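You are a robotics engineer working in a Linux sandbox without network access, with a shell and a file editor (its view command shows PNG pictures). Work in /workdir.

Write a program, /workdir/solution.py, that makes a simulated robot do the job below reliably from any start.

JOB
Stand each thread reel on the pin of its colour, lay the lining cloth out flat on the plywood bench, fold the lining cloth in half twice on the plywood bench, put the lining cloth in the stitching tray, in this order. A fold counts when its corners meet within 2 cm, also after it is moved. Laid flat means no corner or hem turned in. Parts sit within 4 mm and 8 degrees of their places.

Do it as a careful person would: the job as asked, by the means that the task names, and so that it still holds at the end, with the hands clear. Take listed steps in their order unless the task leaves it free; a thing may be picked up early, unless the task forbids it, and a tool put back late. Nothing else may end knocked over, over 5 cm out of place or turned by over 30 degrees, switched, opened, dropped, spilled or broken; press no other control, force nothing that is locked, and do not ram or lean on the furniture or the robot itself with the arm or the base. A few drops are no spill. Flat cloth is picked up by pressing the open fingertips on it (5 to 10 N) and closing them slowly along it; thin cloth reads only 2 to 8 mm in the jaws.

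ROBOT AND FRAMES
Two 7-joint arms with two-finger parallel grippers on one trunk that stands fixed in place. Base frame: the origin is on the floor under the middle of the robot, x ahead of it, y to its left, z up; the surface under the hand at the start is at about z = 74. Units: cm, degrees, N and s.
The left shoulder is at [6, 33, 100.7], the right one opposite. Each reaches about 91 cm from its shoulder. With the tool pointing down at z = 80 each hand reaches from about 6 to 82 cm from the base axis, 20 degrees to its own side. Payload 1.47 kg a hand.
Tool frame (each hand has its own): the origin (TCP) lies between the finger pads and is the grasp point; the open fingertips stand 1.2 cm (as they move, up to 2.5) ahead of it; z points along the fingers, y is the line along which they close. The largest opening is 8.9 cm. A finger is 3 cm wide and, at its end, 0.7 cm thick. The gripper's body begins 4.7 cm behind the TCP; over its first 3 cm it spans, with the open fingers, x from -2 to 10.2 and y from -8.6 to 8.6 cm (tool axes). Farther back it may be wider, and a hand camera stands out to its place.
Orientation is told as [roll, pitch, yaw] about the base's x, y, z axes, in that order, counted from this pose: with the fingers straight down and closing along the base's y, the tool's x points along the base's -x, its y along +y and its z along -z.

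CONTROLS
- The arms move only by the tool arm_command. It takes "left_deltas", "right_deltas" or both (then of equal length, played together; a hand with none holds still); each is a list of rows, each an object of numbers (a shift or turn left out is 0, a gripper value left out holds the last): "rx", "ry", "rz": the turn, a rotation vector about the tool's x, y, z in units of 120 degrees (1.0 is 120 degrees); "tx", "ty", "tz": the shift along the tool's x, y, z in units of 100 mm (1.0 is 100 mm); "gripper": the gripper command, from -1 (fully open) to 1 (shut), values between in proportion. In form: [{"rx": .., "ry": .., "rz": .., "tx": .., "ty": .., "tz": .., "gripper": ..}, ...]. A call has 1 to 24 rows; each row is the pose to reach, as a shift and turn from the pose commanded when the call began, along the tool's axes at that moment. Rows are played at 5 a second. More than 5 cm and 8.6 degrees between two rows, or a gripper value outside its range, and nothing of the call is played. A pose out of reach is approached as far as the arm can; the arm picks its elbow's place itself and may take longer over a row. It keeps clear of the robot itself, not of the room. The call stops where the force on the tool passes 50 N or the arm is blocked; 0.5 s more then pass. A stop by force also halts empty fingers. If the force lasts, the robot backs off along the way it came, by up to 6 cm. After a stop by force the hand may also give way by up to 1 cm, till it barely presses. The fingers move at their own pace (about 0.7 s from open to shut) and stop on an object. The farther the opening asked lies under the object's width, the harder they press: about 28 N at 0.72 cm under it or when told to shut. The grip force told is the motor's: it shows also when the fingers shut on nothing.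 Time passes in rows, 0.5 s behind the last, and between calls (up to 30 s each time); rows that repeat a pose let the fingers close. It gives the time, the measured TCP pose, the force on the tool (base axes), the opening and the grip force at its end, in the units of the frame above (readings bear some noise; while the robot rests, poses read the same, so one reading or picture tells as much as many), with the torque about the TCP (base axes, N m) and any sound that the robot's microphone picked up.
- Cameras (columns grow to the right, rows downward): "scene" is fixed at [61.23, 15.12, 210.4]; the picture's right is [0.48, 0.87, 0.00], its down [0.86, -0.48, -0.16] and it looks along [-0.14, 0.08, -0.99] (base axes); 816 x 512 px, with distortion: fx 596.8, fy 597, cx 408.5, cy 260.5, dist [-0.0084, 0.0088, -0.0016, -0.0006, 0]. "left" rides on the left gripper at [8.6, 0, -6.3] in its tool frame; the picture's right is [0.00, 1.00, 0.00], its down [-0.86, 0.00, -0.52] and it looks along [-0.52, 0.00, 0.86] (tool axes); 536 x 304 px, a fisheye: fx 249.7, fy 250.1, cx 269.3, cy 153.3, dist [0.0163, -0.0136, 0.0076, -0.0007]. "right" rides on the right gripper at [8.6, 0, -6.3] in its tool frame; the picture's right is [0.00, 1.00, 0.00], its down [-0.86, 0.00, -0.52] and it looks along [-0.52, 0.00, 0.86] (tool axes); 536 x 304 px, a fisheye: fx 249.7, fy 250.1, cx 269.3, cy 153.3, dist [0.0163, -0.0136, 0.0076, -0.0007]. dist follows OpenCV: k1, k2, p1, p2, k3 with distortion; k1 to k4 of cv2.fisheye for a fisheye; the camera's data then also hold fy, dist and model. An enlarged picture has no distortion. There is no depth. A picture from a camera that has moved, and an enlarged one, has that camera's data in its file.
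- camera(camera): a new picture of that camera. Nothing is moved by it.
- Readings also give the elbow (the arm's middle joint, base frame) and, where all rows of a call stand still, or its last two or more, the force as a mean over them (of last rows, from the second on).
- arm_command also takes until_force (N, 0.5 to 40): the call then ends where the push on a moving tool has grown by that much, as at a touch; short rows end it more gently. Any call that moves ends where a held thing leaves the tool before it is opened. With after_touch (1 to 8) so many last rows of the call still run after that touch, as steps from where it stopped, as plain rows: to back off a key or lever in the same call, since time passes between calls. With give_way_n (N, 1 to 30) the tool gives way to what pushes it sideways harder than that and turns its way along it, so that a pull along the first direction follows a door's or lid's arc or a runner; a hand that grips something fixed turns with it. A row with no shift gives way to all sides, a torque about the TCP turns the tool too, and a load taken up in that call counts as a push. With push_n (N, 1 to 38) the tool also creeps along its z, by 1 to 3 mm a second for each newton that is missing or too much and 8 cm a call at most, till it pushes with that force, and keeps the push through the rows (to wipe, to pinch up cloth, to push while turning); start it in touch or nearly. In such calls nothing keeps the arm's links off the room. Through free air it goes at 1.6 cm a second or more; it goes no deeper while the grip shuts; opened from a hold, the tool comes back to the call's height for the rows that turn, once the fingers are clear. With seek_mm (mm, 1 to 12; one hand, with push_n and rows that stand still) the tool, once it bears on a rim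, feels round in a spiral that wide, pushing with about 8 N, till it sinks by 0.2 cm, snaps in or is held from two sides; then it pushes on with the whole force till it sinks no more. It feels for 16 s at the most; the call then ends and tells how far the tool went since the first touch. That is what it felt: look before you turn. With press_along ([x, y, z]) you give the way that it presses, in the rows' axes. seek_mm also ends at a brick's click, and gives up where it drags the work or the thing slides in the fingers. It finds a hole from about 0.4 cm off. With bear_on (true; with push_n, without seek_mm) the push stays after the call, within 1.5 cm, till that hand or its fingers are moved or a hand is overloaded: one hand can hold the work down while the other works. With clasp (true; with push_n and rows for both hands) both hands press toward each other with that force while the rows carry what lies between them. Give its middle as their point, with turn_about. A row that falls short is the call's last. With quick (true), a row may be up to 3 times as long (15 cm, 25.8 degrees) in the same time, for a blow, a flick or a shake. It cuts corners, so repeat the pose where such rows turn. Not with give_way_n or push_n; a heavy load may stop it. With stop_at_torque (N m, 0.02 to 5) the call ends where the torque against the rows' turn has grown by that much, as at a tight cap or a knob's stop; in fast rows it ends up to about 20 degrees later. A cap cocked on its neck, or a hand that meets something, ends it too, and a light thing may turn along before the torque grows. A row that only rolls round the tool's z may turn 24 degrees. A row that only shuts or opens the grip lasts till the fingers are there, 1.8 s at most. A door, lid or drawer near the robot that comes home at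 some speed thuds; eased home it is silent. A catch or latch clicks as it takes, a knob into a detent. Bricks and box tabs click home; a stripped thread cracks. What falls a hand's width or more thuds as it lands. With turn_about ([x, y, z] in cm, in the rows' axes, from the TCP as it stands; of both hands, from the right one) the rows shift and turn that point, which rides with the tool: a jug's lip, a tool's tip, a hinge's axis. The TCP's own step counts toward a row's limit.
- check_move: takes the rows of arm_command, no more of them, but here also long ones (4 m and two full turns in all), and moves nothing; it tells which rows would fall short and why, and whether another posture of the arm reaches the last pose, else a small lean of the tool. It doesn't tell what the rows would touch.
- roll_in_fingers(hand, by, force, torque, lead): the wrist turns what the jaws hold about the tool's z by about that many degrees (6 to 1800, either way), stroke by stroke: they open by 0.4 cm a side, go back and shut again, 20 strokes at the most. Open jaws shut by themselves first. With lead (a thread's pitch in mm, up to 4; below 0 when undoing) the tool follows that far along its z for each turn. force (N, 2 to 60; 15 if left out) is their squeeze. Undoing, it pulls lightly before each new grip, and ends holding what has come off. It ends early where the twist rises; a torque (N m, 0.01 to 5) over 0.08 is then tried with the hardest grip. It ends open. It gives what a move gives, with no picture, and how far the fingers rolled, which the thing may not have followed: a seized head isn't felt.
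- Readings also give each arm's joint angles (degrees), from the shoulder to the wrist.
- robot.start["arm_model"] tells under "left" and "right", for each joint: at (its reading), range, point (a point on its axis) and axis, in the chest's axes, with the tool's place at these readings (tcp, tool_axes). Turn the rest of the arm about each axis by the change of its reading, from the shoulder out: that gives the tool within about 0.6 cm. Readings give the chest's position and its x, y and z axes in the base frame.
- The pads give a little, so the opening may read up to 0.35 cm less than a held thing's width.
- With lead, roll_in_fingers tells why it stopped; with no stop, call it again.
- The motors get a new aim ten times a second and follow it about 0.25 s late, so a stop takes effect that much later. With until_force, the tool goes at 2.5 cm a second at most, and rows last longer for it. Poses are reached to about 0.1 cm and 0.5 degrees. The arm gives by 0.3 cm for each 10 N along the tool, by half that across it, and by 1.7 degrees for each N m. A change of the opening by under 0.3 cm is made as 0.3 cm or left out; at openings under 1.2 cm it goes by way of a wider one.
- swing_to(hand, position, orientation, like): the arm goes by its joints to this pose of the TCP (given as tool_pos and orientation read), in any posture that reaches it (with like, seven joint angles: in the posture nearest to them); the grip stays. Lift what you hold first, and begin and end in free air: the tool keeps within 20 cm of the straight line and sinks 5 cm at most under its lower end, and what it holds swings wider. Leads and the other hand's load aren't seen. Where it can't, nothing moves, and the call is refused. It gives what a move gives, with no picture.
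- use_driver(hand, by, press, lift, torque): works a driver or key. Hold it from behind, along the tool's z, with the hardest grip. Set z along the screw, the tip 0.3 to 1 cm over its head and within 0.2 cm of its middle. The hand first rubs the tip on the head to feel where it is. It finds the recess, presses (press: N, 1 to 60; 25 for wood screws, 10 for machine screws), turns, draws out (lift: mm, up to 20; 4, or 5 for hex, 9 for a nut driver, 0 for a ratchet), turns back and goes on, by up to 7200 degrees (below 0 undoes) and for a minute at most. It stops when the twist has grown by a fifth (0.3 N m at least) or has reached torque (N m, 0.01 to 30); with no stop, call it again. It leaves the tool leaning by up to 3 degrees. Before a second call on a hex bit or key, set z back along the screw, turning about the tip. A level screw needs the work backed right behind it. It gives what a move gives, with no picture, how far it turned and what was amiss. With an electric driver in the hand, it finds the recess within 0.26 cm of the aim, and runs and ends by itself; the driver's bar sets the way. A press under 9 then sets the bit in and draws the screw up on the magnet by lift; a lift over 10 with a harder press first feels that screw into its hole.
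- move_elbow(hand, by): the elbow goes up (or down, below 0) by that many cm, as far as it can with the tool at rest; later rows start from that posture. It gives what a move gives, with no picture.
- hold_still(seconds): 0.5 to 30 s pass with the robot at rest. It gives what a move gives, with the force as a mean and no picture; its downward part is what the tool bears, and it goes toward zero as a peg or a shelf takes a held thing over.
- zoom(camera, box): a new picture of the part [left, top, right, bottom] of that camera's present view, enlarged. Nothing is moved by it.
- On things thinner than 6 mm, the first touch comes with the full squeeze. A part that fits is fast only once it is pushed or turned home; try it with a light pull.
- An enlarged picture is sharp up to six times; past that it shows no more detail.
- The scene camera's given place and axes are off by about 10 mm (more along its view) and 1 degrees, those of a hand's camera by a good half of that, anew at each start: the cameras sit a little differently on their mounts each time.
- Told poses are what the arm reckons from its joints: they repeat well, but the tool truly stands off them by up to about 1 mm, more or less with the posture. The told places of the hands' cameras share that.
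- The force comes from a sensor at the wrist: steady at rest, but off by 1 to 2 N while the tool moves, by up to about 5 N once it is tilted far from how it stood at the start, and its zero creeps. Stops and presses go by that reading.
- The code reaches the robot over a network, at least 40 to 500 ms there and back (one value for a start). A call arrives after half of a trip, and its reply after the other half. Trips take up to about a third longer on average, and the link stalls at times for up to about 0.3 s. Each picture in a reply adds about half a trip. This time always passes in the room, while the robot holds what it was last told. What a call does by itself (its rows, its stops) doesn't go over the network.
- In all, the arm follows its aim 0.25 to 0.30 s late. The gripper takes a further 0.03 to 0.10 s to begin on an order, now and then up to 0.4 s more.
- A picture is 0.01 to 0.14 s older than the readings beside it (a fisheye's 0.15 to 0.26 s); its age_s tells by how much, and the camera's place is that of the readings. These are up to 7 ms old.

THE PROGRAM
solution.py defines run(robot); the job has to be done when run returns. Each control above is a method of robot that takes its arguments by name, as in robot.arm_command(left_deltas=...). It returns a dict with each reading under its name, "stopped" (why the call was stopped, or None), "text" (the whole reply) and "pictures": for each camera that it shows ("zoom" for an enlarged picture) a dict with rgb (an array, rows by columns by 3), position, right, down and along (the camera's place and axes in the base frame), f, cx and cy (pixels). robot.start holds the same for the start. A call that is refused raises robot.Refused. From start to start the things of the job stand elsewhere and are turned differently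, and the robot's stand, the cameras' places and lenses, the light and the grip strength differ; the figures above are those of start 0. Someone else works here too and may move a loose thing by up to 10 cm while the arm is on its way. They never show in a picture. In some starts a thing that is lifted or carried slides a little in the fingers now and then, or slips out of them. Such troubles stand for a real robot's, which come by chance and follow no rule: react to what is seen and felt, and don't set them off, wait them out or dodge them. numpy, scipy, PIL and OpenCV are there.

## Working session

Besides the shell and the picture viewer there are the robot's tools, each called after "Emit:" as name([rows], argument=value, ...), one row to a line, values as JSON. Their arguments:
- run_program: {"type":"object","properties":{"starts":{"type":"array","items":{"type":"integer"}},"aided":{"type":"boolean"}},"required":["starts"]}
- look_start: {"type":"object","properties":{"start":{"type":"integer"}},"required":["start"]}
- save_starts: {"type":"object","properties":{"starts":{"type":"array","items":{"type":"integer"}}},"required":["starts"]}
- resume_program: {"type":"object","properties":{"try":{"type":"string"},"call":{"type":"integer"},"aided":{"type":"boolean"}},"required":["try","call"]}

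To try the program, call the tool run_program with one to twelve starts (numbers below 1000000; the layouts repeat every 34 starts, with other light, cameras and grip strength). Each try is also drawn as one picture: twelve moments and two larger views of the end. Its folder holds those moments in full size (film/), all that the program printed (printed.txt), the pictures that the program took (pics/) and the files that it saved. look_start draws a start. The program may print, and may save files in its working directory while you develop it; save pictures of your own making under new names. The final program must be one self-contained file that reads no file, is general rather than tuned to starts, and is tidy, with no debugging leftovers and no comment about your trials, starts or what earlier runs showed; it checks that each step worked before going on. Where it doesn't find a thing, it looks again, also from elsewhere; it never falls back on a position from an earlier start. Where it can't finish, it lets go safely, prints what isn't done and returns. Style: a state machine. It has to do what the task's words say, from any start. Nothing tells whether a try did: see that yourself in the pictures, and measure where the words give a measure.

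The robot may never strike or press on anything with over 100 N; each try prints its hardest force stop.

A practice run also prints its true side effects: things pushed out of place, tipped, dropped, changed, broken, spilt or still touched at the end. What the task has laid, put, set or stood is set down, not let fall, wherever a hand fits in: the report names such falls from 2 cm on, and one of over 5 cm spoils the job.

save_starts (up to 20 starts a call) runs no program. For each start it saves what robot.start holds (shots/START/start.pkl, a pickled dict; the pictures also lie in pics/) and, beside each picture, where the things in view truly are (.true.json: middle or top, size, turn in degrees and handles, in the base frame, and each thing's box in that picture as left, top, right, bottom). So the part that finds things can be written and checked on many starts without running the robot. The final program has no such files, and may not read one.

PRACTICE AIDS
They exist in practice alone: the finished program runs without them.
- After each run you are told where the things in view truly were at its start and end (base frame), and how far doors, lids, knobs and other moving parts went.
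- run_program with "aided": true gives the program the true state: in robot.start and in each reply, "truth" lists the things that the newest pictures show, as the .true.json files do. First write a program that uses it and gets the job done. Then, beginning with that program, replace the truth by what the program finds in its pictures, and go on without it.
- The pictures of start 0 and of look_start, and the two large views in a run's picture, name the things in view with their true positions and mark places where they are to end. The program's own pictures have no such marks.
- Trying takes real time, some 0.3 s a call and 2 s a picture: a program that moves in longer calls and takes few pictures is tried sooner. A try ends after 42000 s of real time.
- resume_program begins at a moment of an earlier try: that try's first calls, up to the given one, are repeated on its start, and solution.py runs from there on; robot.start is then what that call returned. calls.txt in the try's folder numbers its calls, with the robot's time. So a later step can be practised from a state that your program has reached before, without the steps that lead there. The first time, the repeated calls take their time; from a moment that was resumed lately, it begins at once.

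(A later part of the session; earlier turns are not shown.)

```bash
cd /workdir; sed -n 1,420p src/h_cloth.py
```

```text
# ---------------------------------------------------------------- states: the cloth

PINCH_OPENING, CORNER_INSET, FINGER_THICKNESS = 5.5, 2.0, 0.7
SCOOP_DEPTH, SCOOP_CANT, SCOOP_INSET, OVERHANG = 4.2, 20.0, 2.4, 2.0
ARM_GIVE = 0.04  # cm for each newton
TOUCH = 15.0  # N, ends a move that meets something unforeseen
TWO_LAYERS = 0.33  # the least opening of fingers that hold a ridge of two layers
FOUR_LAYERS = (0.27, 0.8)  # the opening of fingers that hold four layers by their faces
CLOTH_AREA = CLOTH_SIDES[0] * CLOTH_SIDES[1]
CORNER_PATS = ((3.6, 3.6), (1.3, 4.2), (4.2, 1.3), (2.4, 2.4), (1.3, 1.3))  # from its two hems
END_PATS = list(itertools.product((0.0, 2.7, 5.4, 8.0), (4.0, 2.7, 1.4)))  # along the end and inward
# Ways to carry the folded cloth, in ranks: flip, tilt and outward lean. Its layers shift least if it isn't flipped.
CARRIES = (((0, 45, 0), (0, 30, 0), (0, 30, 20)), ((0, 15, 0), (0, 15, 20), (0, 15, 40)), ((180, 30, 0), (180, 30, 20), (180, 15, 20), (180, 15, 40)))
GRIP_PATS = list(itertools.product((4.4, 1.8), (5.2, 3.9, 2.6, 1.3)))
P = dict(drags=(4.0, 5.0), stagger=0.5, depth=4.0, height=2.5, slack=0.8, gates=(0.9, 1.3, 1.3, 2.0),
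         odepth=4.4, oforce=20.0, ostep=0.17, oshort=0.2, slant=0.25, pressed=1.4, ease=0.4)


@dataclass(frozen=True)
class Pinch:
    """Both fingers pressed on the cloth, to meet at a spot. They move evenly, or one is the anchor
    on the spot, higher by a step, while the other sweeps toward it."""
    spot: np.ndarray
    sweep: np.ndarray
    opening: float
    force: float = 10.0
    anchored: bool = False
    step: float = 0.0
    most_tilt: float = 42.0

    def pose(self, turn, opening, z):
        cant = math.degrees(math.asin(self.step / (max(opening, 2.0) + 2 * FINGER_THICKNESS)))
        return turn.leaning(cant * self.sweep).touching(at(self.spot - self.anchored * opening / 2 * self.sweep, z), opening)

    def closing(self, turn, z):
        """The poses and openings by which the fingers shut at a height and ease off."""
        openings = (self.opening, *np.linspace(self.opening, 0.5, round(3.0 + 1.4 * self.opening)))
        steps = [(opening, z) for opening in openings] + [(0.0, BENCH_Z + 0.2)] * 4
        return [(self.pose(turn, *step), step[0]) for step in steps]


@dataclass(frozen=True)
class Scoop(Pinch):
    """The pinch for a side that overhangs the bench. The anchor holds it down; the other finger
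    begins below it and turns it up, so that the pads take all its layers by their faces.
    brink: how near it can come before it meets the bench. aside: from the side's middle. span: the size behind it."""
    brink: float = 0.0
    aside: np.ndarray = None
    span: float = 0.0

    @property
    def hang(self):
        """How far down the cloth reaches when it hangs from here."""
        return np.hypot(self.span - SCOOP_DEPTH + 1.0, 2 * length(self.aside) + SCOOP_INSET)

    def hanging(self, arm, turn, point, swing, flip, tilt, stops):
        """Poses along the diagonal of the cloth as it would lie, held at a point, swung round and perhaps flipped.
        At each stop (run, height, share) the tool is tilted and turned, so that it hangs by this diagonal."""
        aside, inward = Frame(np.zeros(2), swing).place([self.aside, self.sweep * way(flip)[0]])
        diagonal = unit((self.span / 2 - 2.5) * inward - aside)
        turns = [turn.leaning(share * tilt * unit(aside)).turned(share * tilt * np.sign(across(inward) @ diagonal), turn.pos) for *_, share in stops]
        return [arm.reaching(at(point + run * diagonal, BENCH_Z + z), turn.heading, turn.lean) for (run, z, _), turn in zip(stops, turns)]

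    def pose(self, turn, opening, z, cant=SCOOP_CANT):
        pose = turn.leaning(cant * self.sweep)
        x, y, ahead = pose.axes.T
        anchor = at(self.spot, BENCH_Z + 1.5 * abs(x[2])) + (z - BENCH_Z) * ahead / ahead[2]
        return pose.to(anchor - opening / 2 * y * np.sign(y[:2] @ self.sweep) - tip_ahead(opening) * ahead)

    def closing(self, turn, z):
        touch = np.clip((self.brink + 0.4) / math.cos(math.radians(SCOOP_CANT)), 2.2, self.opening)
        marks = [(self.opening, z, SCOOP_CANT), (touch, z, SCOOP_CANT), (touch, z, 0.0), (P["pressed"], z, 0.0)]
        steps = [(self.pose(turn, *step), step[0]) for a, b in zip(marks, marks[1:]) for step in np.linspace(a, b, 5)]
        eased = self.pose(turn, P["pressed"], BENCH_Z + P["ease"], 0.0)
        return steps + [(eased, opening) for opening in (P["pressed"], 2.2, 2.2, 1.6, 1.0, 0.4, 0.0, 0.0, 0.0)]


def side_of(corners, k):
    """The middle of a side of a figure, and the way inward from it."""
    return side_middles(corners)[k], across(unit(corners[(k + 1) % 4] - corners[k]))


def near_side(corners):
    """The same for the side that faces the robot, and the figure's size across it."""
    middles = side_middles(corners)
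    k = int(np.argmin(middles[:, 0]))
    return *side_of(corners, k), length(middles[k - 2] - middles[k])


def side_middles(corners):
    return (corners + np.roll(corners, -1, 0)) / 2


def rectangle(low, high):
    return np.array([low, (high[0], low[1]), high, (low[0], high[1])], float)


def filling(low, high):
    """Points all over a rectangle."""
    return np.stack(np.meshgrid(*np.linspace(low, high, 15).T), -1).reshape(-1, 2)


def trail(hang, first, last):
    """Runs and heights by which a hanging cloth is begun to be laid down: it is dragged when its
    hem first touches, so that this trails, and again at last."""
    touch = hang + first + last
    return [(touch + 1.5, hang + 1.5), (touch - 1.5, hang - 1.5), (touch - 1.5 - first, hang - 3.5)]


def drape(hang, edge):
    """The same for a cloth that is let down beyond the bench's edge and drawn up over it."""
    return [(edge + 2.5, hang + 2.0), (edge + 2.5, hang - 5.5), (edge - 0.45 * hang, 0.58 * hang)]


def distinct(frames, costs, count):
    """The numbers of the cheapest frames that differ from each other."""
    best = []
    for k in np.argsort(costs)[:600]:
        if len(best) < count and all(length(frames[k].centre - frames[b].centre) + abs(frames[k].yaw - frames[b].yaw) / 4 > 3.2 for b in best):
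            best.append(k)
    return best


def legs(routes, first, last=None):
    """The key poses of routes, as legs for all their hands."""
    return [{route.hand: route.keys[k] for route in routes} for k in range(len(routes[0].keys))[first:last]]


def endings(turn, goal, ahead, ways):
    """Yields the costs and poses of ways to set a held hem down at a goal. At best the tool leans,
    and its rear finger then strokes the hem down, which might else fall backward."""
    for lean, stroke in ways:
        last = turn.leaning(-lean * ahead)
        opened = last.touching(goal + at(0.02 * lean * ahead, 0.0), 3.0)
        away = opened.shifted(at(stroke * ahead, 0.2))
        yield 120.0 - 2 * lean - 10 * stroke, [last.touching(goal + at(-2.3 * ahead, 2.8)), last.touching(goal), opened, away, away.raised(5.0)]


def sliding(shift):
    """The way on from a pinch for open fingers that slide along the bench."""
    def onward(hand, pinch, turn):
        end = pinch.pose(turn, pinch.opening, BENCH_Z).shifted(shift)
        yield 0.0, [end, end.at_height(TRAVEL_Z)]

    return onward


def patting(pats):
    """The same for fingers that touch down at several spots."""
    def onward(hand, _, turn):
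        poses = [pat.pose(turn, 0.0, BENCH_Z) for pat in pats]
        yield 0.0, [*poses, poses[-1].at_height(TRAVEL_Z)]

    return onward


def first_of(plans):
    return next(filter(None, plans), [])


def cheapest(plans):
    return min(filter(None, plans), key=total_price, default=[])


class ClothStates:
    """The states that lay the cloth out, fold it and put it in the tray."""

    def begin_cloth(self):
        self.place.heap = []
        self.fallback = self.recover_cloth
        return self.look_at_cloth

    def look_at_cloth(self):
        """Tells from the cloth's outline how far the job has come, and so what is next."""
        self.cloth = self.place.cloth_outline()
        if self.overhangs():
            return self.draw_back
        turned_back = self.folds == 2 and self.cloth.turned_back()
        if self.touch_up and self.misfit(self.folds) < 2.0:
            state, self.touch_up = self.touch_up, None
            return state
        stored = self.folds == 2 and self.place.in_tray(self.cloth.rim)
        folds = min(range(self.folds + 1), key=self.misfit)
        on_bench = folds or self.place.bare(self.cloth.rim).min() > -1.0 - self.tries["stuck"]
        if turned_back or not on_bench or self.misfit(folds) > P["gates"][folds + stored]:
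            return self.lift_cloth
        self.folds, self.cloth_steps, self.lifted_area = folds, folds + 1 + stored, 0.0
        return (self.fold_once, self.fold_again, self.push_to_edge, None)[folds + stored]

    def overhangs(self):
        """Whether the cloth lies spread, with a hem at the bench's front edge."""
        at_edge = (self.cloth.rim[:, 0] < self.place.corner[0] + 1.5).sum() * self.cloth.STEP
        self.tries["draws"] = self.tries["draws"] + 1 if at_edge > 8.0 and self.cloth.area > 0.7 * CLOTH_AREA else 0
        return 0 < self.tries["draws"] < 3

    def misfit(self, folds):
        """How far the outline is from that of a cloth that lies flat or is neatly folded so often."""
        shapes = [np.tile(np.divide(CLOTH_SIDES, parts), 2) for parts in itertools.product((1, 2), (1, 2)) if np.prod(parts) == 2 ** folds]
        off = min(np.abs(np.roll(self.cloth.sides, k) - shape).max() for shape in shapes for k in (0, 1))
        return max(off, self.cloth.unevenness)

    # Taking hold of it and letting go.

    def cloth_routes(self, options, opening=PINCH_OPENING, **how):
        if not all(options.values()):
            return []
        if len(options) == 1:
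            how["other"] = self.place.parking(OTHER[next(iter(options))]).postures
        return self.body.routes_together(options, opening, self.place.blocks(), **how)

    def pinch_options(self, hand, pinches, outboard, onward):
        """The ways to take one of some pinches and go on, best with the camera outboard; onward
        yields costs and further poses for the hand, a pinch and a turn of the tool."""
        grips = []
        tilts = [tilt for tilt in (0, 7, -7, 16, -16, 28, -28, 42, -42) if abs(tilt) <= pinches[0].most_tilt]
        for (rank, pinch), side, tilt in itertools.product(enumerate(pinches), (90, -90), tilts):
            heading = bearing(pinch.sweep) + side
            turn = self.body.arm[hand].unwound(Pose.tilted(at(pinch.spot, BENCH_Z), heading, tilt))
            grip = pinch.pose(turn, pinch.opening, BENCH_Z)
            grips.append((abs(tilt) + 40 * rank + 10 * (way(heading) @ outboard < 0), [grip.at_height(TRAVEL_Z), grip], (pinch, turn)))
        clear = [route.keys for route in self.body.routes(hand, grips, pinches[0].opening, self.place.blocks()) if route.room > 0]
        grips = sorted((grip for grip in grips if any(grip[1] is keys for keys in clear)), key=lambda grip: grip[0])
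        return [(cost + more, keys + poses, note) for cost, keys, note in grips[:9] for more, poses in onward(hand, *note)]

    def either_hand(self, pinch, onward, opening=None):
        """The best route for one hand to take a pinch and go on, perhaps with another opening."""
        return cheapest(self.cloth_routes({hand: self.pinch_options(hand, [pinch], way(0.0), onward)}, opening or pinch.opening) for hand in HANDS)

    def press(self, grips, openings, ground=BENCH_Z):
        """Puts the fingers down on the cloth. grips: for each hand a pinch and the turn of the
        tool. Returns the poses last aimed at, and the height to which each hand has to go for its force."""
        body = self.body

        def poses(heights):
            return {hand: pinch.pose(turn, openings[hand], heights[hand]) for hand, (pinch, turn) in grips.items()}

        if any(body.pose(hand).tips[2] > ground + 3.0 for hand in grips):
            body.move({**poses(dict.fromkeys(grips, ground + 1.8)), "open": openings}, until_force=TOUCH)
        free, heights = {hand: body.force(hand)[2] for hand in grips}, dict.fromkeys(grips, ground - 0.1)
        body.move(poses(heights), speed=4.0)
        for again in (True, False):
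            aims, pushes = poses(heights), {hand: body.force(hand)[2] - free[hand] for hand in grips}
            heights = {hand: heights[hand] - ARM_GIVE * max(pinch.force - pushes[hand], -10.0) for hand, (pinch, _) in grips.items()}
            if not again or all(pushes[hand] > pinch.force / 2 for hand, (pinch, _) in grips.items()):
                return aims, heights
            body.check(body.play({hand: [(pose, None)] for hand, pose in poses(heights).items()}, aims))

    def pinch(self, grips):
        """Presses the open fingers on the cloth, shuts them along the bench and eases off."""
        aims, heights = self.press(grips, {hand: pinch.opening for hand, (pinch, _) in grips.items()})
        self.holding = {**self.holding, **grips}
        reply = self.body.play({hand: pinch.closing(turn, heights[hand]) for hand, (pinch, turn) in grips.items()}, aims)
        if reply["stopped"]:
            self.body.move({hand: self.body.pose(hand).raised(0.4) for hand in grips}, {"open": dict.fromkeys(grips, 0.0), "wait": 0.8})
        self.note_holds()

    def note_holds(self):
        self.holding = {hand: grip for hand, grip in self.holding.items() if self.body.opening(hand) > 0.05}

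    def approach(self, routes):
        """Goes to the beginning of routes and on down toward the cloth."""
        for hand in set(HANDS) - {route.hand for route in routes}:
            self.place.park(hand)
        for route in sorted(routes, key=lambda route: -route.keys[0].pos[0]):
            self.place.go(route)
        self.body.move({**{route.hand: route.keys[1].raised(7.0) for route in routes},
                        "open": {route.hand: route.note[0].opening for route in routes}})

    def take(self, routes):
        """Pinches the cloth at the beginning of routes. Returns whether all hands hold it."""
        self.approach(routes)
        self.pinch({route.hand: route.note for route in routes})
        return len(self.holding) == len(routes)

    def spread(self, grips):
        """Presses the shut fingers down and opens them along the bench, which draws flat what they held."""
        aims, heights = self.press(grips, dict.fromkeys(grips, 0.0))
        tracks = {}
        for hand, (pinch, turn) in grips.items():
            z = heights[hand]
            steps = [(opening, z) for opening in (0.0, *np.linspace(1.3, pinch.opening, 9))]
            steps += [(pinch.opening, height) for height in (z, z + 1.0, *np.linspace(z + 4.0, TRAVEL_Z - 2.0, 4))]
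            tracks[hand] = [(pinch.pose(turn, opening, height), opening) for opening, height in steps]
        self.holding = {}
        self.body.check(self.body.play(tracks, aims))

    def release(self, opening, down, opened, *onward):
        """Opens the fingers slowly on their way from one pose to the next, and takes them onward."""
        self.holding = {}
        self.body.check(self.body.play({hand: [(down[hand].blend(pose, t), opening * t) for t in (*np.linspace(0.3, 1.0, 5), 1.0, 1.0)]
                                        for hand, pose in opened.items()}))
        self.body.move(*onward[:-1], {**onward[-1], "speed": 16.0}, speed=6.0)

    def slide(self, routes):
        self.approach(routes)
        aims, heights = self.press({route.hand: route.note for route in routes}, {route.hand: route.note[0].opening for route in routes})
        count = 2 + max(steps_needed(*route.keys[1:3], 1.2, 7.0) for route in routes)
        tracks = {route.hand: [(pose.raised(heights[route.hand] - BENCH_Z), None) for pose in between([route.keys[k] for k in (1, 1, 2, 2)], (1, count, 2))]
                  for route in routes}
        self.body.check(self.body.play(tracks, aims))
        if self.body.attempt(*legs(routes, -1))["stopped"]:
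            self.body.move(*legs(routes, -1))

    def trailing(self, hand, goal, back, turn, runs, lean, opening):
        """The poses to lower a hanging cloth by runs and heights to a goal, so that it trails out behind, and to leave it."""
        *high, low, down = [at(goal + run * back, BENCH_Z + height) for run, height in runs]
        poses = [self.body.arm[hand].reaching(point, turn.heading, turn.lean) for point in high]
        turn = turn.leaning(lean * back)
        opened = turn.touching(down - at((opening / 2 - 0.75) * back, 0.0), opening)
        return poses + [turn.touching(low), turn.touching(down), opened, opened.raised(5.0), opened.at_height(TRAVEL_Z)]

    def trail_down(self, steps, speed):
        """Goes through the legs by which a hanging cloth is trailed out, till the fingers are down."""
        *hung, touch, drag, low, down = steps
        self.body.move(*hung, {"wait": 1.0}, speed=1.4 * speed)
        self.body.move(touch, drag, low, speed=speed)
        self.body.move(down, until_force=TOUCH)
        return unit(sum(low[hand].tips - down[hand].tips for hand in down)[:2])

    # Laying it out.

    def places_to_lay(self, width, aheads=(3.0, 5.5, 8.0, 11.0, 14.0), yaws=range(-20, 21, 4)):
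        """Frames for the cloth's near edge, some way ahead of the bench's, between tray and board; the best first."""
        place = self.place
        shape = filling((0.0, -width / 2), (CLOTH_SIDES[int(width < np.mean(CLOTH_SIDES))], width / 2))
        frames = [Frame(place.corner + [ahead, aside], yaw) for ahead in aheads for aside in np.arange(45.0, 95.0) for yaw in yaws]
        points = np.array([frame.place(shape) for frame in frames])
        free = place.bare(np.maximum(points, place.corner + [7.0 * (min(aheads) < 3.0), 0.0])).min(1)
        costs = (5 * np.maximum(3.0 - free, 0) - 0.3 * np.minimum(free, 7.0) + 0.3 * np.abs(points[..., 0].min(1) - 29.0)
                 + np.array([abs(frame.yaw) / 5 + abs(frame.centre[1]) / 10 for frame in frames]))
        return [frames[k] for k in distinct(frames, costs, 12)]

    def lift_routes(self, tips, top_layer, hang, backward):
        """Routes on which hands sweep up tips of the cloth, or pinch only their top layer, and hold it
        up between them over a place. Unless it may be backward, the hem that they hold ends facing the robot."""
        points = {hand: tip.point for hand, tip in tips.items()}
        middle = self.cloth.rim.mean(0)
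        chords = {hand: points.get(OTHER[hand], middle) - points[hand] for hand in tips}
        width = np.clip(length(chords["left"]) - 5.0, 17.0, 30.0) if len(tips) == 2 else 0.0
        options = {}
        for hand, tip in tips.items():
            toward = 1 if (tip.ways[0] - tip.ways[1]) @ chords[hand] > 0 else -1
            along = tip.ways[toward < 0]
            swing = wrap(-90 * SIDE[hand] - bearing(chords[hand])) + wrap(bearing(chords[hand]) - bearing(along))
            end = hang + [0.0, SIDE[hand] * width / 2]
            turned = width / 2 * unit(unit(-chords[hand]) + [0.0, SIDE[hand]])
            midway = (np.mean(list(points.values()), 0) + hang) / 2 + turned

            def onward(hand, pinch, turn, swing=swing * (width > 0), midway=midway, end=end):
                arm = self.body.arm[hand]
                for lean in (0.0, 25.0):
                    yield lean / 5, [turn.touching(at(pinch.spot, BENCH_Z + 9.0)),
                                     arm.reaching(at(midway, 102.0), turn.heading + swing / 2, lean * way(arm.outward(midway))),
                                     arm.reaching(at(end, 122.0), turn.heading + swing, lean * way(arm.outward(end)))]

            inward = toward * across(along)
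            if width and way(bearing(inward) + swing)[0] < 0 and not backward:
                return []
            sweeps = [(tip.point + (CORNER_INSET + skew / 40) * along + P["depth"] * inward, way(skew) @ [inward, along]) for skew in (0.0, 40.0)]
            pinches = [Pinch(spot + 0.5 * along, sweep, 5.0) if top_layer else Pinch(spot, sweep, P["depth"] + 1.5, anchored=True) for spot, sweep in sweeps]
            options[hand] = self.pinch_options(hand, pinches, -np.add(*tip.ways), onward)
        return self.cloth_routes(options)

    def lift_choices(self, spread, stuck):
        """Yields lists of ways to take the cloth, the best first: by two tips, or else by one. A cloth
        that is spread, or has not opened further, is best taken by another side than last time."""
        cloth, laid_away = self.cloth, self.trailed[0] < 0
        if spread:
            same = cloth.area < 0.9 * CLOTH_AREA and not stuck and not laid_away
            liking = (0.6 + stuck) * np.array([same, 1.0, 2.0 * (laid_away or stuck == 2)])
        else:
            liking = {1: (0.0, 0.5, 3.0), 2: (0.0, 3.0, 0.5)}.get(stuck, (0.0, 0.0, 0.0))

        def worth(pair):
            side = (pair[0].point + pair[1].point) / 2 - cloth.rim.mean(0)
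            return cloth.worth(*pair) * (1.0 + (length(side) > 4.0) * liking[np.digitize(unit(side) @ self.trailed, (-0.7, 0.7))])

        tips = [tip for tip in cloth.tips if tip.point[0] > self.place.corner[0] + 2.0] or cloth.tips
        pairs = sorted(((a, b) for a, b in itertools.combinations(tips, 2) if length(a.point - b.point) > 17), key=worth, reverse=True)
        for pair in pairs[:8] if spread or stuck < 4 else []:
            yield [dict(zip(HANDS, pair)), dict(zip(HANDS, pair[::-1]))]
        for tip in sorted(tips, key=lambda tip: -tip.quality):
            yield [{hand: tip} for hand in HANDS]

    def lift_cloth(self):
        """Takes the cloth by what look like the ends of an edge, holds it up and stretches it. If it
        may lie double, every other try takes only the top layer."""
        body, area = self.body, self.cloth.area
        self.tries["stuck"] = 1 if self.folds else 0 if area > 1.04 * self.lifted_area else self.tries["stuck"] + 1
        self.folds, self.cloth_steps, self.lifted_area = 0, 0, area
        self.tries["pinches"] = self.tries["pushes"] = 0
        spread, stuck = area > 0.8 * CLOTH_AREA, self.tries["stuck"] % 5
        hang = self.places_to_lay(CLOTH_SIDES[0])[0].place([24.0, 0.0])
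        routes = first_of(cheapest(self.lift_routes(tips, stuck % 2 and not spread, hang, backward) for tips in ways)
                          for ways in self.lift_choices(spread, stuck) for backward in (False, True))
        if not routes:
            raise Setback("no hand can take the lining cloth")
        if not self.take(routes):
            missed = {route.hand: route.note for route in routes if route.hand not in self.holding}
            body.move({hand: body.pose(hand).raised(4.0) for hand in missed})
            self.pinch({hand: (replace(pinch, spot=pinch.spot + 2.0 * unit(self.cloth.rim.mean(0) - pinch.spot)), turn)
                        for hand, (pinch, turn) in missed.items()})
        if len(self.holding) < (len(routes) if area > 0.33 * CLOTH_AREA else 1):
            raise Setback("the lining cloth is not in the fingers")
        body.move(*legs(routes, 2))
        for route in routes:
            body.raise_elbow(route.hand)
        if len(self.holding) == 2:
            spare = (np.hypot(*CLOTH_SIDES) - 6.0 - length(routes[0].keys[-1].tips - routes[1].keys[-1].tips)) / 2
            body.attempt({route.hand: route.keys[-1].shifted([0.0, SIDE[route.hand] * spare]) for route in routes}, until_force=2.5)
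        return self.lay_cloth

    def lay_options(self, frame, width, away, drags):
        """For each holding hand, the ways to trail the cloth out in a frame, away from the robot or
        toward it. Without drags it is draped over the bench's edge."""
        hem = width + 2 * CORNER_INSET
        span = CLOTH_SIDES[int(hem < np.mean(CLOTH_SIDES))]
        back, hang = frame.axes[0] * (-1 if away else 1), span - 2.3 + 4.0 * (hem < 32.0)
```

```bash
cd /workdir; sed -n 420,760p src/h_cloth.py
```

```text
        back, hang = frame.axes[0] * (-1 if away else 1), span - 2.3 + 4.0 * (hem < 32.0)
        options = {}
        for hand in self.holding:
            arm, here = self.body.arm[hand], self.body.pose(hand)
            goal = frame.place([span - 3.0 if away else 3.0, SIDE[hand] * width / 2])
            options[hand] = []
            runs = trail(hang, *drags) if drags else drape(hang, (self.place.corner[0] - goal[0]) / back[0])
            runs += [(4.0, P["height"] + 1.5), (0.0, P["height"])]
            for lean, aside in itertools.product((0, 14, -14, 28, -28, 42, -42, 56), (0, 20, -20)):
                turn = Pose(here.pos, here.heading + frame.yaw, tuple(lean * way(arm.outward(goal)) + aside * frame.axes[1]))
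                options[hand].append((abs(lean) + abs(aside), [here, here, *self.trailing(hand, goal, back, turn, runs, 0.0, 6.0)]))
        return options

    def lay_cloth(self):
        """Lowers the hanging cloth while drawing it along, so that the side that was up stays up. One
        of two hems hangs free over the bench's front edge, where it falls open. If no way is known,
        the arms follow the plainest as well as they can."""
        body = self.body
        self.note_holds()
        if not self.holding:
            return self.recover_cloth
        for hand in set(HANDS) - set(self.holding):
            self.place.park(hand)
        held = length(body.pose("left").tips - body.pose("right").tips) - P["slack"] if len(self.holding) == 2 else 0.0
        hem = np.clip(held + 2 * CORNER_INSET, *CLOTH_SIDES)
        backward = sum(way(bearing(pinch.sweep) + body.pose(hand).heading - turn.heading)[0] for hand, (pinch, turn) in self.holding.items()) < 0
        frames = self.places_to_lay(hem)
        widths = sorted({min(held, side + 1.0 - 2 * CORNER_INSET) for side in CLOTH_SIDES}, reverse=True)
        ways = [(frame, widths[0], backward, None if backward else (6.0, 3.0)) for ahead in ((4.0, 6.0) if backward else (-2.0, -1.0, 0.0))
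                if held > 29.0 and (backward or self.lifted_area > 0.6 * CLOTH_AREA) for frame in self.places_to_lay(hem, [ahead], (-4, 0, 4))[:2]]
        ways += [(frame, width, away, drags) for width in widths for away in (backward, not backward) for frame in frames[:6]
                 for drags in ((6.0, 3.0), (4.0, 0.0))]
        routes = first_of(self.cloth_routes(self.lay_options(*how), onward=True) for how in ways)
        if not routes:
            plainest = self.lay_options(frames[0], widths[-1], False, (4.0, 0.0))
            routes = [Route(hand, options[0][1], None, 0.0, 0.0) for hand, options in plainest.items()]
        self.trailed = self.trail_down(legs(routes, 2, -3), 16.0)
        self.holding, self.touch_up = {}, self.pat_corners
        body.move({"open": {route.hand: 6.0 for route in routes}, "wait": 0.6})
        body.move(*legs(routes, -3))
        return self.look_at_cloth

    def draw_back(self):
        """Presses on the far corners and slides the cloth back onto the bench: a hem that has hung free trails out flat."""
        corners, sides = self.cloth.corners, self.cloth.sides
        k = int(np.argmax(side_middles(corners)[:, 0]))
        along = unit(corners[k - 3] - corners[k])
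        outward = -across(along)
        span = CLOTH_SIDES[int(sides[k] < np.mean(CLOTH_SIDES))]
        slide = (self.place.corner[0] + 4.0 - (corners[[k, k - 3]] - span * outward)[:, 0].min()) * unit(outward + way(0.0))

        spots = [corner + 4.5 * inward - 3.0 * outward for corner, inward in zip(corners[[k - 3, k]], (-along, along))]
        options = {hand: self.pinch_options(hand, [Pinch(spot, sweep, 0.0, 7.0) for sweep in (along, outward)], outward, sliding(slide))
                   for hand, spot in zip(HANDS, spots)}
        routes = self.cloth_routes(options) or cheapest(
            self.either_hand(Pinch(np.mean(spots, 0) - inset * outward, along, 8.0), sliding(slide)) for inset in (0.0, 5.0))
        if not routes:
            return self.lift_cloth
        self.slide(routes)
        return self.look_at_cloth

    def pat(self, spots, sweep, ground=BENCH_Z):
        """A pinch leaves creases that make a hem stand up; light pats with shut fingers take them out."""
        pats = [Pinch(spot, sweep, 0.0, 7.0, most_tilt=28.0) for spot in spots]
        for route in self.either_hand(pats[0], patting(pats)):
            hand, turn = route.hand, route.note[1]
            self.approach([route])
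            aims, heights = self.press({hand: route.note}, {hand: 0.0}, ground)
            high, low, near = ground + 0.1 * 2 ** self.folds + np.array([1.9, 0.5, 0.0])
            track = [(pat.pose(turn, 0.0, z), None) for pat in pats for z in (high, low, near, heights[hand], heights[hand], low, high)]
            self.body.check(self.body.play({hand: track[4:]}, aims))
            self.body.move(*legs([route], -1))

    def pat_corners(self):
        corners = self.cloth.corners
        for k in np.argsort(corners[:, 1]):
            ways = unit(corners[[k - 1, k - 3]] - corners[k])
            self.pat(corners[k] + np.dot(CORNER_PATS, ways), unit(ways.sum(0)))
        return self.look_at_cloth

    def pat_ends(self):
        """The same for the loose ends of the folded cloth, from their middle to the corners."""
        corners = self.cloth.corners
        end, inward = side_of(corners, int(np.argmin(side_middles(corners) @ self.toward_fold)))
        self.pat(end + np.dot(END_PATS, [across(inward) * np.sign(across(inward) @ self.trailed), inward]), inward)
        return self.look_at_cloth

    def pat_in_tray(self):
        """The same for the corners by which it was carried."""
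        corners = self.cloth.corners
        k = int(np.argmin(length(corners - self.routes[1].keys[-5].tips[:2])))
        ways = sorted(unit(corners[[k - 1, k - 3]] - corners[k]), key=lambda along: along @ self.trailed)
        self.pat(corners[k] + np.dot(GRIP_PATS, ways), ways[1], TRAY_FLOOR_Z)
        return self.look_at_cloth

    # Folding it.

    def middle_line(self, heading):
        """The ends of the cloth's middle line that runs some way, and half the size that it has when folded there."""
        middles, sides = side_middles(self.cloth.corners), self.cloth.sides
        k = int(np.argmin(middles @ heading))
        return middles[[k, k - 2]], np.array([length(middles[k] - middles[k - 2]) / 2, (sides[k] + sides[k - 2]) / 8])

    def places_for_fold(self, half, landing, yaws, cost):
        """The best frames for the folded cloth. A frame's x runs along the fold and its y toward the
        hems, behind which there has to be room for their landing. The way to the front edge has to be
        free, and there has to be room for fingers at the ends."""
        place = self.place
        frames = [Frame(place.corner + [ahead, aside], yaw) for ahead in np.arange(11.3, 36.0, 1.0)
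                  for aside in np.arange(45.0, 100.0) for yaw in yaws]
        shape = filling(-half - [0.0, 3.0], half + [0.0, landing])
        points = np.array([frame.place(shape) for frame in frames])
        lane = [np.minimum(points[:, ::4], place.corner + [ahead, BENCH_WIDTH]) for ahead in (4.0, 10.0, 16.0)]
        free = place.bare(np.hstack([points, *lane])).min(1)
        frames = list(itertools.compress(frames, free > -2.0))
        ends = [place.bare(frame.place(rectangle((-half[0], -3.5), (half[0], 1.5))), 1.2).min() for frame in frames]
        costs = 8 * np.maximum(2.2 - free[free > -2.0], 0) + 8 * np.maximum(np.subtract(3.2, ends), 0) + [cost(frame) for frame in frames]
        return [frames[k] for k in distinct(frames, costs, 12)]

    def hang_routes(self, pinches, frame, half, draped):
        """Routes for both hands to take two pinches, hang the cloth up by them and lay it down in a frame."""
        middle, back, plans = np.mean([pinch.spot for pinch in pinches], 0), frame.axes[1], []
        bite = pinches[0].opening / 2
        hang, goal = 2 * half[1] - bite + 0.5, frame.centre - (half[1] - bite) * back
        for pair in (pinches, pinches[::-1]):
            lie = bearing(pair[0].spot - pair[1].spot)
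            swing = wrap(frame.yaw % 180 - lie) if draped else wrap(2 * (frame.yaw - lie)) / 2
            if abs(swing) > 130.0:
                continue
            options = {}
            for hand, pinch in zip(HANDS, pair):
                end = Frame(goal, swing).place(pinch.spot - middle)
                runs = drape(hang, (self.place.corner[0] - end[0]) / back[0]) if draped else trail(hang, *P["drags"])
                runs += [(P["drags"][1] + 3.0, 3.4), (0.0, 0.5)]
                midway = Frame((middle + goal + 12.0 * back) / 2, swing / 2).place(pinch.spot - middle)

                def onward(hand, pinch, turn, end=end, runs=runs, midway=midway, swing=swing):
                    up = [self.body.arm[hand].reaching(at(point, BENCH_Z + hang + 2.0), tool.heading, tool.lean)
                          for point, tool in ((pinch.spot, turn), (midway, turn.turned(swing / 2, turn.pos)))[:1 + (abs(swing) > 45.0)]]
                    for lean in (20.0, 10.0):
                        yield 20.0 - lean, up + self.trailing(hand, end, back, turn.turned(swing, turn.pos), runs, lean, 3.5)

                options[hand] = self.pinch_options(hand, [pinch], pinch.spot - middle, onward)
            plans.append(self.cloth_routes(options))
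        return cheapest(plans)

    def fold_once(self):
        """Hung up by the ends of its middle line, the cloth falls into halves. This fold runs across
        the bench; if possible the hems are drawn up over its front edge."""
        ends, half = self.middle_line(way(90.0))
        line = unit(ends[1] - ends[0])
        pinches = [Pinch(end + side * CORNER_INSET * line + P["stagger"] / 2 * across(line), across(line), 5.0) for end, side in zip(ends, (1, -1))]

        def cost(frame):
            return 2 * frame.centre[0] + abs(frame.centre[1]) / 2 + abs(wrap(2 * frame.yaw - 180.0)) / 4

        routes = first_of(self.hang_routes(pinches, frame, half, draped)
                          for draped, landing, yaws in ((True, -0.5, range(74, 107, 8)), (False, 9.0, (-90, 90)))
                          for frame in self.places_for_fold(half, landing, yaws, cost))
        self.tries["pinches"] += 1
        if not routes or self.tries["pinches"] > 3:
            return self.lift_cloth
        if not self.take(routes) or max(map(self.body.opening, HANDS)) > 0.8:
            self.spread({route.hand: route.note for route in routes})
            return self.look_at_cloth
        self.folds, self.tries["pinches"] = 1, 0
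        self.trailed = self.trail_down(legs(routes, 2, -3), 10.0)
        self.release(3.5, *legs(routes, -4))
        return self.look_at_cloth

    def over_routes(self, corners, k):
        """Routes for a hand to sweep up both layers at the middle of a strip's end and lay them on its other end."""
        (end, inward), (other_end, back) = side_of(corners, k), side_of(corners, k - 2)
        spot, goal = end + P["odepth"] * inward, other_end + (P["odepth"] - P["oshort"]) * back
        ahead = unit(goal - spot)

        def onward(hand, pinch, turn):
            up = [turn.touching(at(pinch.spot + run * ahead, BENCH_Z + z)) for run, z in ((0.5, 2.5), (8.0, 10.0))]
            turn = turn.turned(wrap(bearing(-back) - bearing(inward)), turn.pos)
            for cost, last in endings(turn, at(goal, BENCH_Z + 0.7), ahead, ((30, 6), (15, 6), (30, 3), (15, 3), (0, 3), (0, 0))):
                yield cost, [*up, turn.touching(at(goal - 12.0 * ahead, BENCH_Z + 10.0)), *last, last[-1].at_height(TRAVEL_Z)]

        return first_of(self.either_hand(Pinch(spot, inward, P["odepth"] + gap, P["oforce"], True, P["ostep"], 16.0), onward, 3.0) for gap in (1.5, 0.7))

    def fold_again(self):
        """One end of the strip is laid on the other. If only the top layer comes up, the other end is tried."""
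        corners, sides = self.cloth.corners, self.cloth.sides
        short = int(np.argmin(sides[:2] + sides[2:]))
        plans = sorted(filter(None, (self.over_routes(corners, k) for k in (short, short + 2))), key=total_price)
        if not plans or self.tries["pinches"] > 3:
            return self.lift_cloth
        route, = routes = plans[self.tries["pinches"] % len(plans)]
        self.tries["pinches"] += 1
        if not self.take(routes) or self.body.opening(route.hand) < TWO_LAYERS:
            self.spread({route.hand: route.note})
            return self.look_at_cloth
        self.folds, self.tries["pinches"], self.toward_fold = 2, 0, -route.note[0].sweep
        self.touch_up = self.pat_ends
        up, *over, down = legs(routes, 2, -4)
        self.body.move({**up, "speed": 6.0}, *over, speed=12.0)
        self.body.move(down, until_force=TOUCH)
        self.release(3.0, *legs(routes, -5))
        return self.look_at_cloth

    def push_routes(self, shift):
        """Routes for a hand to push the folded cloth by one end of its first fold, in line with its
        middle, with the fingers apart if there is room."""
        corners = self.cloth.corners
        k = int(np.argmin(side_middles(corners) @ self.toward_fold * np.sign(shift @ self.toward_fold)))
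        side, inward = side_of(corners, k)
        slant, half, wide = shift / (shift @ inward), self.cloth.sides[k] / 2, 0.5 + self.cloth.unevenness
        in_line = (side - corners.mean(0)) @ inward * slant @ across(inward)

        def routes(opening, sweep, front, gap, aside):
            room = half - 2.0 - 0.4 * opening
            spot = side + np.clip(aside, -room, room) * across(inward) - gap * slant - front * inward
            return self.either_hand(Pinch(spot, sweep, opening, 4.0, most_tilt=16.0), sliding(shift + gap * slant))

        return routes(8.0, across(inward), 1.5, wide, in_line) or first_of(
            routes(0.0, inward, FINGER_THICKNESS, gap, aside) for aside in (in_line, in_line / 2) for gap in (wide, 0.1))

    # Putting it away.

    def scoop_for(self, corners):
        """The scoop for the folded cloth's near side, at the loose corners, which it keeps together."""
        middle, inward, span = near_side(corners)
        aside = -(self.cloth.area / span / 2 - SCOOP_INSET) * np.sign(across(inward) @ self.toward_fold) * across(inward)
        spot, opening = middle + aside + SCOOP_DEPTH * inward, (SCOOP_DEPTH + 0.3) * math.cos(math.radians(SCOOP_CANT))
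        brink = (spot[0] + 1.5 * abs(inward[1]) - self.place.corner[0]) / inward[0]
        return Scoop(spot, inward, opening, 6.0, most_tilt=28.0, brink=brink, aside=aside, span=span)

    def push_plans(self):
        """The first and the whole shift of ways to push the folded cloth till a little of it overhangs
        the bench's front edge, the easiest first. It arches up unless it is pushed nearly along its first
        fold, so it goes aslant, best by its loose ends, or zigzag."""
        cloth, place = self.cloth, self.place
        scoop = self.scoop_for(cloth.corners)
        inward, aside, short = scoop.sweep, -unit(scoop.aside), scoop.brink + OVERHANG - SCOOP_DEPTH
        plans = {0: (0.0, np.zeros(2), np.zeros(2))} if -1.5 < short < 0.4 else {}
        for there, back in list(itertools.product(range(0, 31, 2), range(0, 29, 2)))[1:]:
            ahead = short + (there - back) * aside[0] / inward[0]
            slant = ahead / (there + back)
            first, whole = (there or -back) * aside - (there or back) * slant * inward, (there - back) * aside - ahead * inward
            cost = 150 * max(abs(slant) - P["slant"], 0.0) + 0.2 * (there + back) + 15 * (back > 0)
            if abs(slant) < 0.6 and cost < plans.get(there - back, [np.inf])[0]:
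                lane = cloth.rim[::8, None] + [first / 2, first, (first + whole) / 2, whole]
                if place.bare(np.maximum(lane, place.corner + [1.0, 0.0])).min() > min(place.bare(cloth.rim).min(), 0.0) - 0.5:
                    plans[there - back] = cost, first, whole
        return [plan[1:] for plan in sorted(plans.values(), key=lambda plan: plan[0])]

    def push_to_edge(self):
        """Pushes the folded cloth toward a place at the edge from which a hand can take it to the tray."""
        self.tries["pushes"] += 1
        known = {}
        for carries, (first, whole) in itertools.product(CARRIES, self.push_plans()) if self.tries["pushes"] < 9 else ():
            pushes = first.any() and self.push_routes(first + (0.3 if first @ self.toward_fold > 0 else 1.0) * unit(first))
            self.routes = (pushes or not first.any()) and self.routes_to_tray(self.scoop_for(self.cloth.corners + whole), carries, known)
            if self.routes and not pushes:
                return self.put_in_tray
            if self.routes:
                self.slide(pushes)
                return self.look_at_cloth
        return self.lift_cloth

    def tray_route(self, lift, flip, tilt, lean):
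        """The route on which a hand that has lifted the folded cloth draws it in over the tray's rim."""
        tray, arm, (scoop, turn), options = self.place.tray, self.body.arm[lift.hand], lift.note, []
        hang = scoop.hang
        stops = (hang + 7.0, hang + 7.0, 1.0), (hang + 7.0, hang + 2.0, 1.0), (hang - 1.0, hang - 2.0, 1.0), (hang / 2 - 1.0, hang / 2 + 0.5, 0.8)
        for quarter, shift in itertools.product(range(4), (0.0, 1.0, -1.0)):
            back = way(tray.yaw + 90 * quarter)
            room = TRAY_BAY_HALF[1 - quarter % 2] - length(scoop.aside) - SCOOP_INSET - 1.5
            side = tray.place(TRAY_BAY) + (TRAY_BAY_HALF[quarter % 2] - 2.2 - scoop.span + SCOOP_DEPTH) * back + shift * room * across(back)
            swing = bearing(back) - bearing(scoop.sweep) + flip
            end, outward = Frame(side, swing).place(scoop.aside), way(arm.outward(side))
            last = turn.turned(swing, turn.pos).leaning(lean * outward)
            down = scoop.hanging(arm, last, end, swing, flip, tilt, stops)
            winding = arm.unwound(down[0]).heading - down[0].heading
            for cost, poses in endings(last, at(end, TRAY_FLOOR_Z + 1.0), -back, ((15, 3), (0, 3), (0, 0))):
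                keys = [*down, *poses, poses[-1].shifted(-16.0 * outward).at_height(TRAVEL_Z)]
                options.append((cost / 2 + 10 * abs(shift), [key.turned(winding, key.pos) for key in keys]))
        return next(iter(self.cloth_routes({lift.hand: options}, 3.0)), None)

    def routes_to_tray(self, scoop, carries, known):
        """Routes for a hand to scoop the folded cloth up and to lay it in the tray; known keeps the latter."""
        def onward(hand, _, turn):
            shut = scoop.pose(turn, 0.0, BENCH_Z + 0.5, 0.0)
            for tilt in (30.0, 0.0):
                stops = (0.0, 2.0, 0.0), (1.0, 5.0, 0.3), (9.0, scoop.hang - 7.0, 1.0), (12.0, scoop.hang + 7.0, 1.0)
                yield 15.0 - tilt / 2, [shut, *scoop.hanging(self.body.arm[hand], turn, shut.tips[:2], 0.0, 0.0, tilt, stops)]

        lifts = [route for hand in HANDS for route in self.body.routes(hand, self.pinch_options(hand, [scoop], way(0.0), onward), scoop.opening,
                                                                       self.place.blocks(), self.place.parking(OTHER[hand]).postures)]
        for carry, lift in itertools.product(carries, sorted((lift for lift in lifts if lift.room > 0), key=lambda lift: lift.price)):
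            turn = lift.note[1]
            key = carry, lift.hand, round(wrap(turn.heading - bearing(scoop.sweep))), round(way(turn.heading) @ turn.lean)
            if key not in known:
                known[key] = self.tray_route(lift, *carry)
            if known[key]:
                return lift, known[key]
        return None

    def put_in_tray(self):
        """The opening tells whether the fingers have all four layers; if not, they leave them where they were."""
        body, (lift, lay) = self.body, self.routes
        hand, (scoop, turn) = lift.hand, lift.note
        if self.take([lift]):
            for leg in legs([lift], 3, 5):
                if FOUR_LAYERS[0] < body.opening(hand) < FOUR_LAYERS[1]:
                    body.move(leg, speed=8.0)
            if FOUR_LAYERS[0] < body.opening(hand) < FOUR_LAYERS[1]:
                body.move(*legs([lift], 5), speed=12.0)
                body.travel(lay, self.place.overall(BENCH_Z + scoop.hang))
                self.trail_down(legs([lay], 1, -4), 9.0)
                self.trailed, self.touch_up = unit((lay.keys[-6].tips - lay.keys[-5].tips)[:2]), self.pat_in_tray
                self.release(3.0, *legs([lay], -5))
                return self.look_at_cloth
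            body.move(*legs([lift], 2, 3), speed=6.0)
        opened = scoop.pose(turn, 5.0, BENCH_Z + 0.6, 0.0)
        self.release(5.0, {hand: body.pose(hand)}, {hand: opened}, {hand: opened.at_height(TRAVEL_Z)})
        return self.look_at_cloth

    def recover_cloth(self):
        """After a setback: a hanging cloth is laid down, a low one let go; then hands up and another look."""
        body = self.body
        self.note_holds()
        self.tries["hanging"] += 1
        if any(body.pose(hand).pos[2] > TRAVEL_Z for hand in self.holding) and self.tries["hanging"] % 3:
            return self.lay_cloth
        if self.holding:
            body.attempt({hand: body.pose(hand).at_height(BENCH_Z + 4.0) for hand in self.holding}, until_force=8)
        body.move({"open": dict.fromkeys(HANDS, PINCH_OPENING), "wait": 0.6})
        self.holding = {}
        for hand in HANDS:
            body.withdraw(hand, TRAVEL_Z, self.place.blocks())
        return self.look_at_cloth
```

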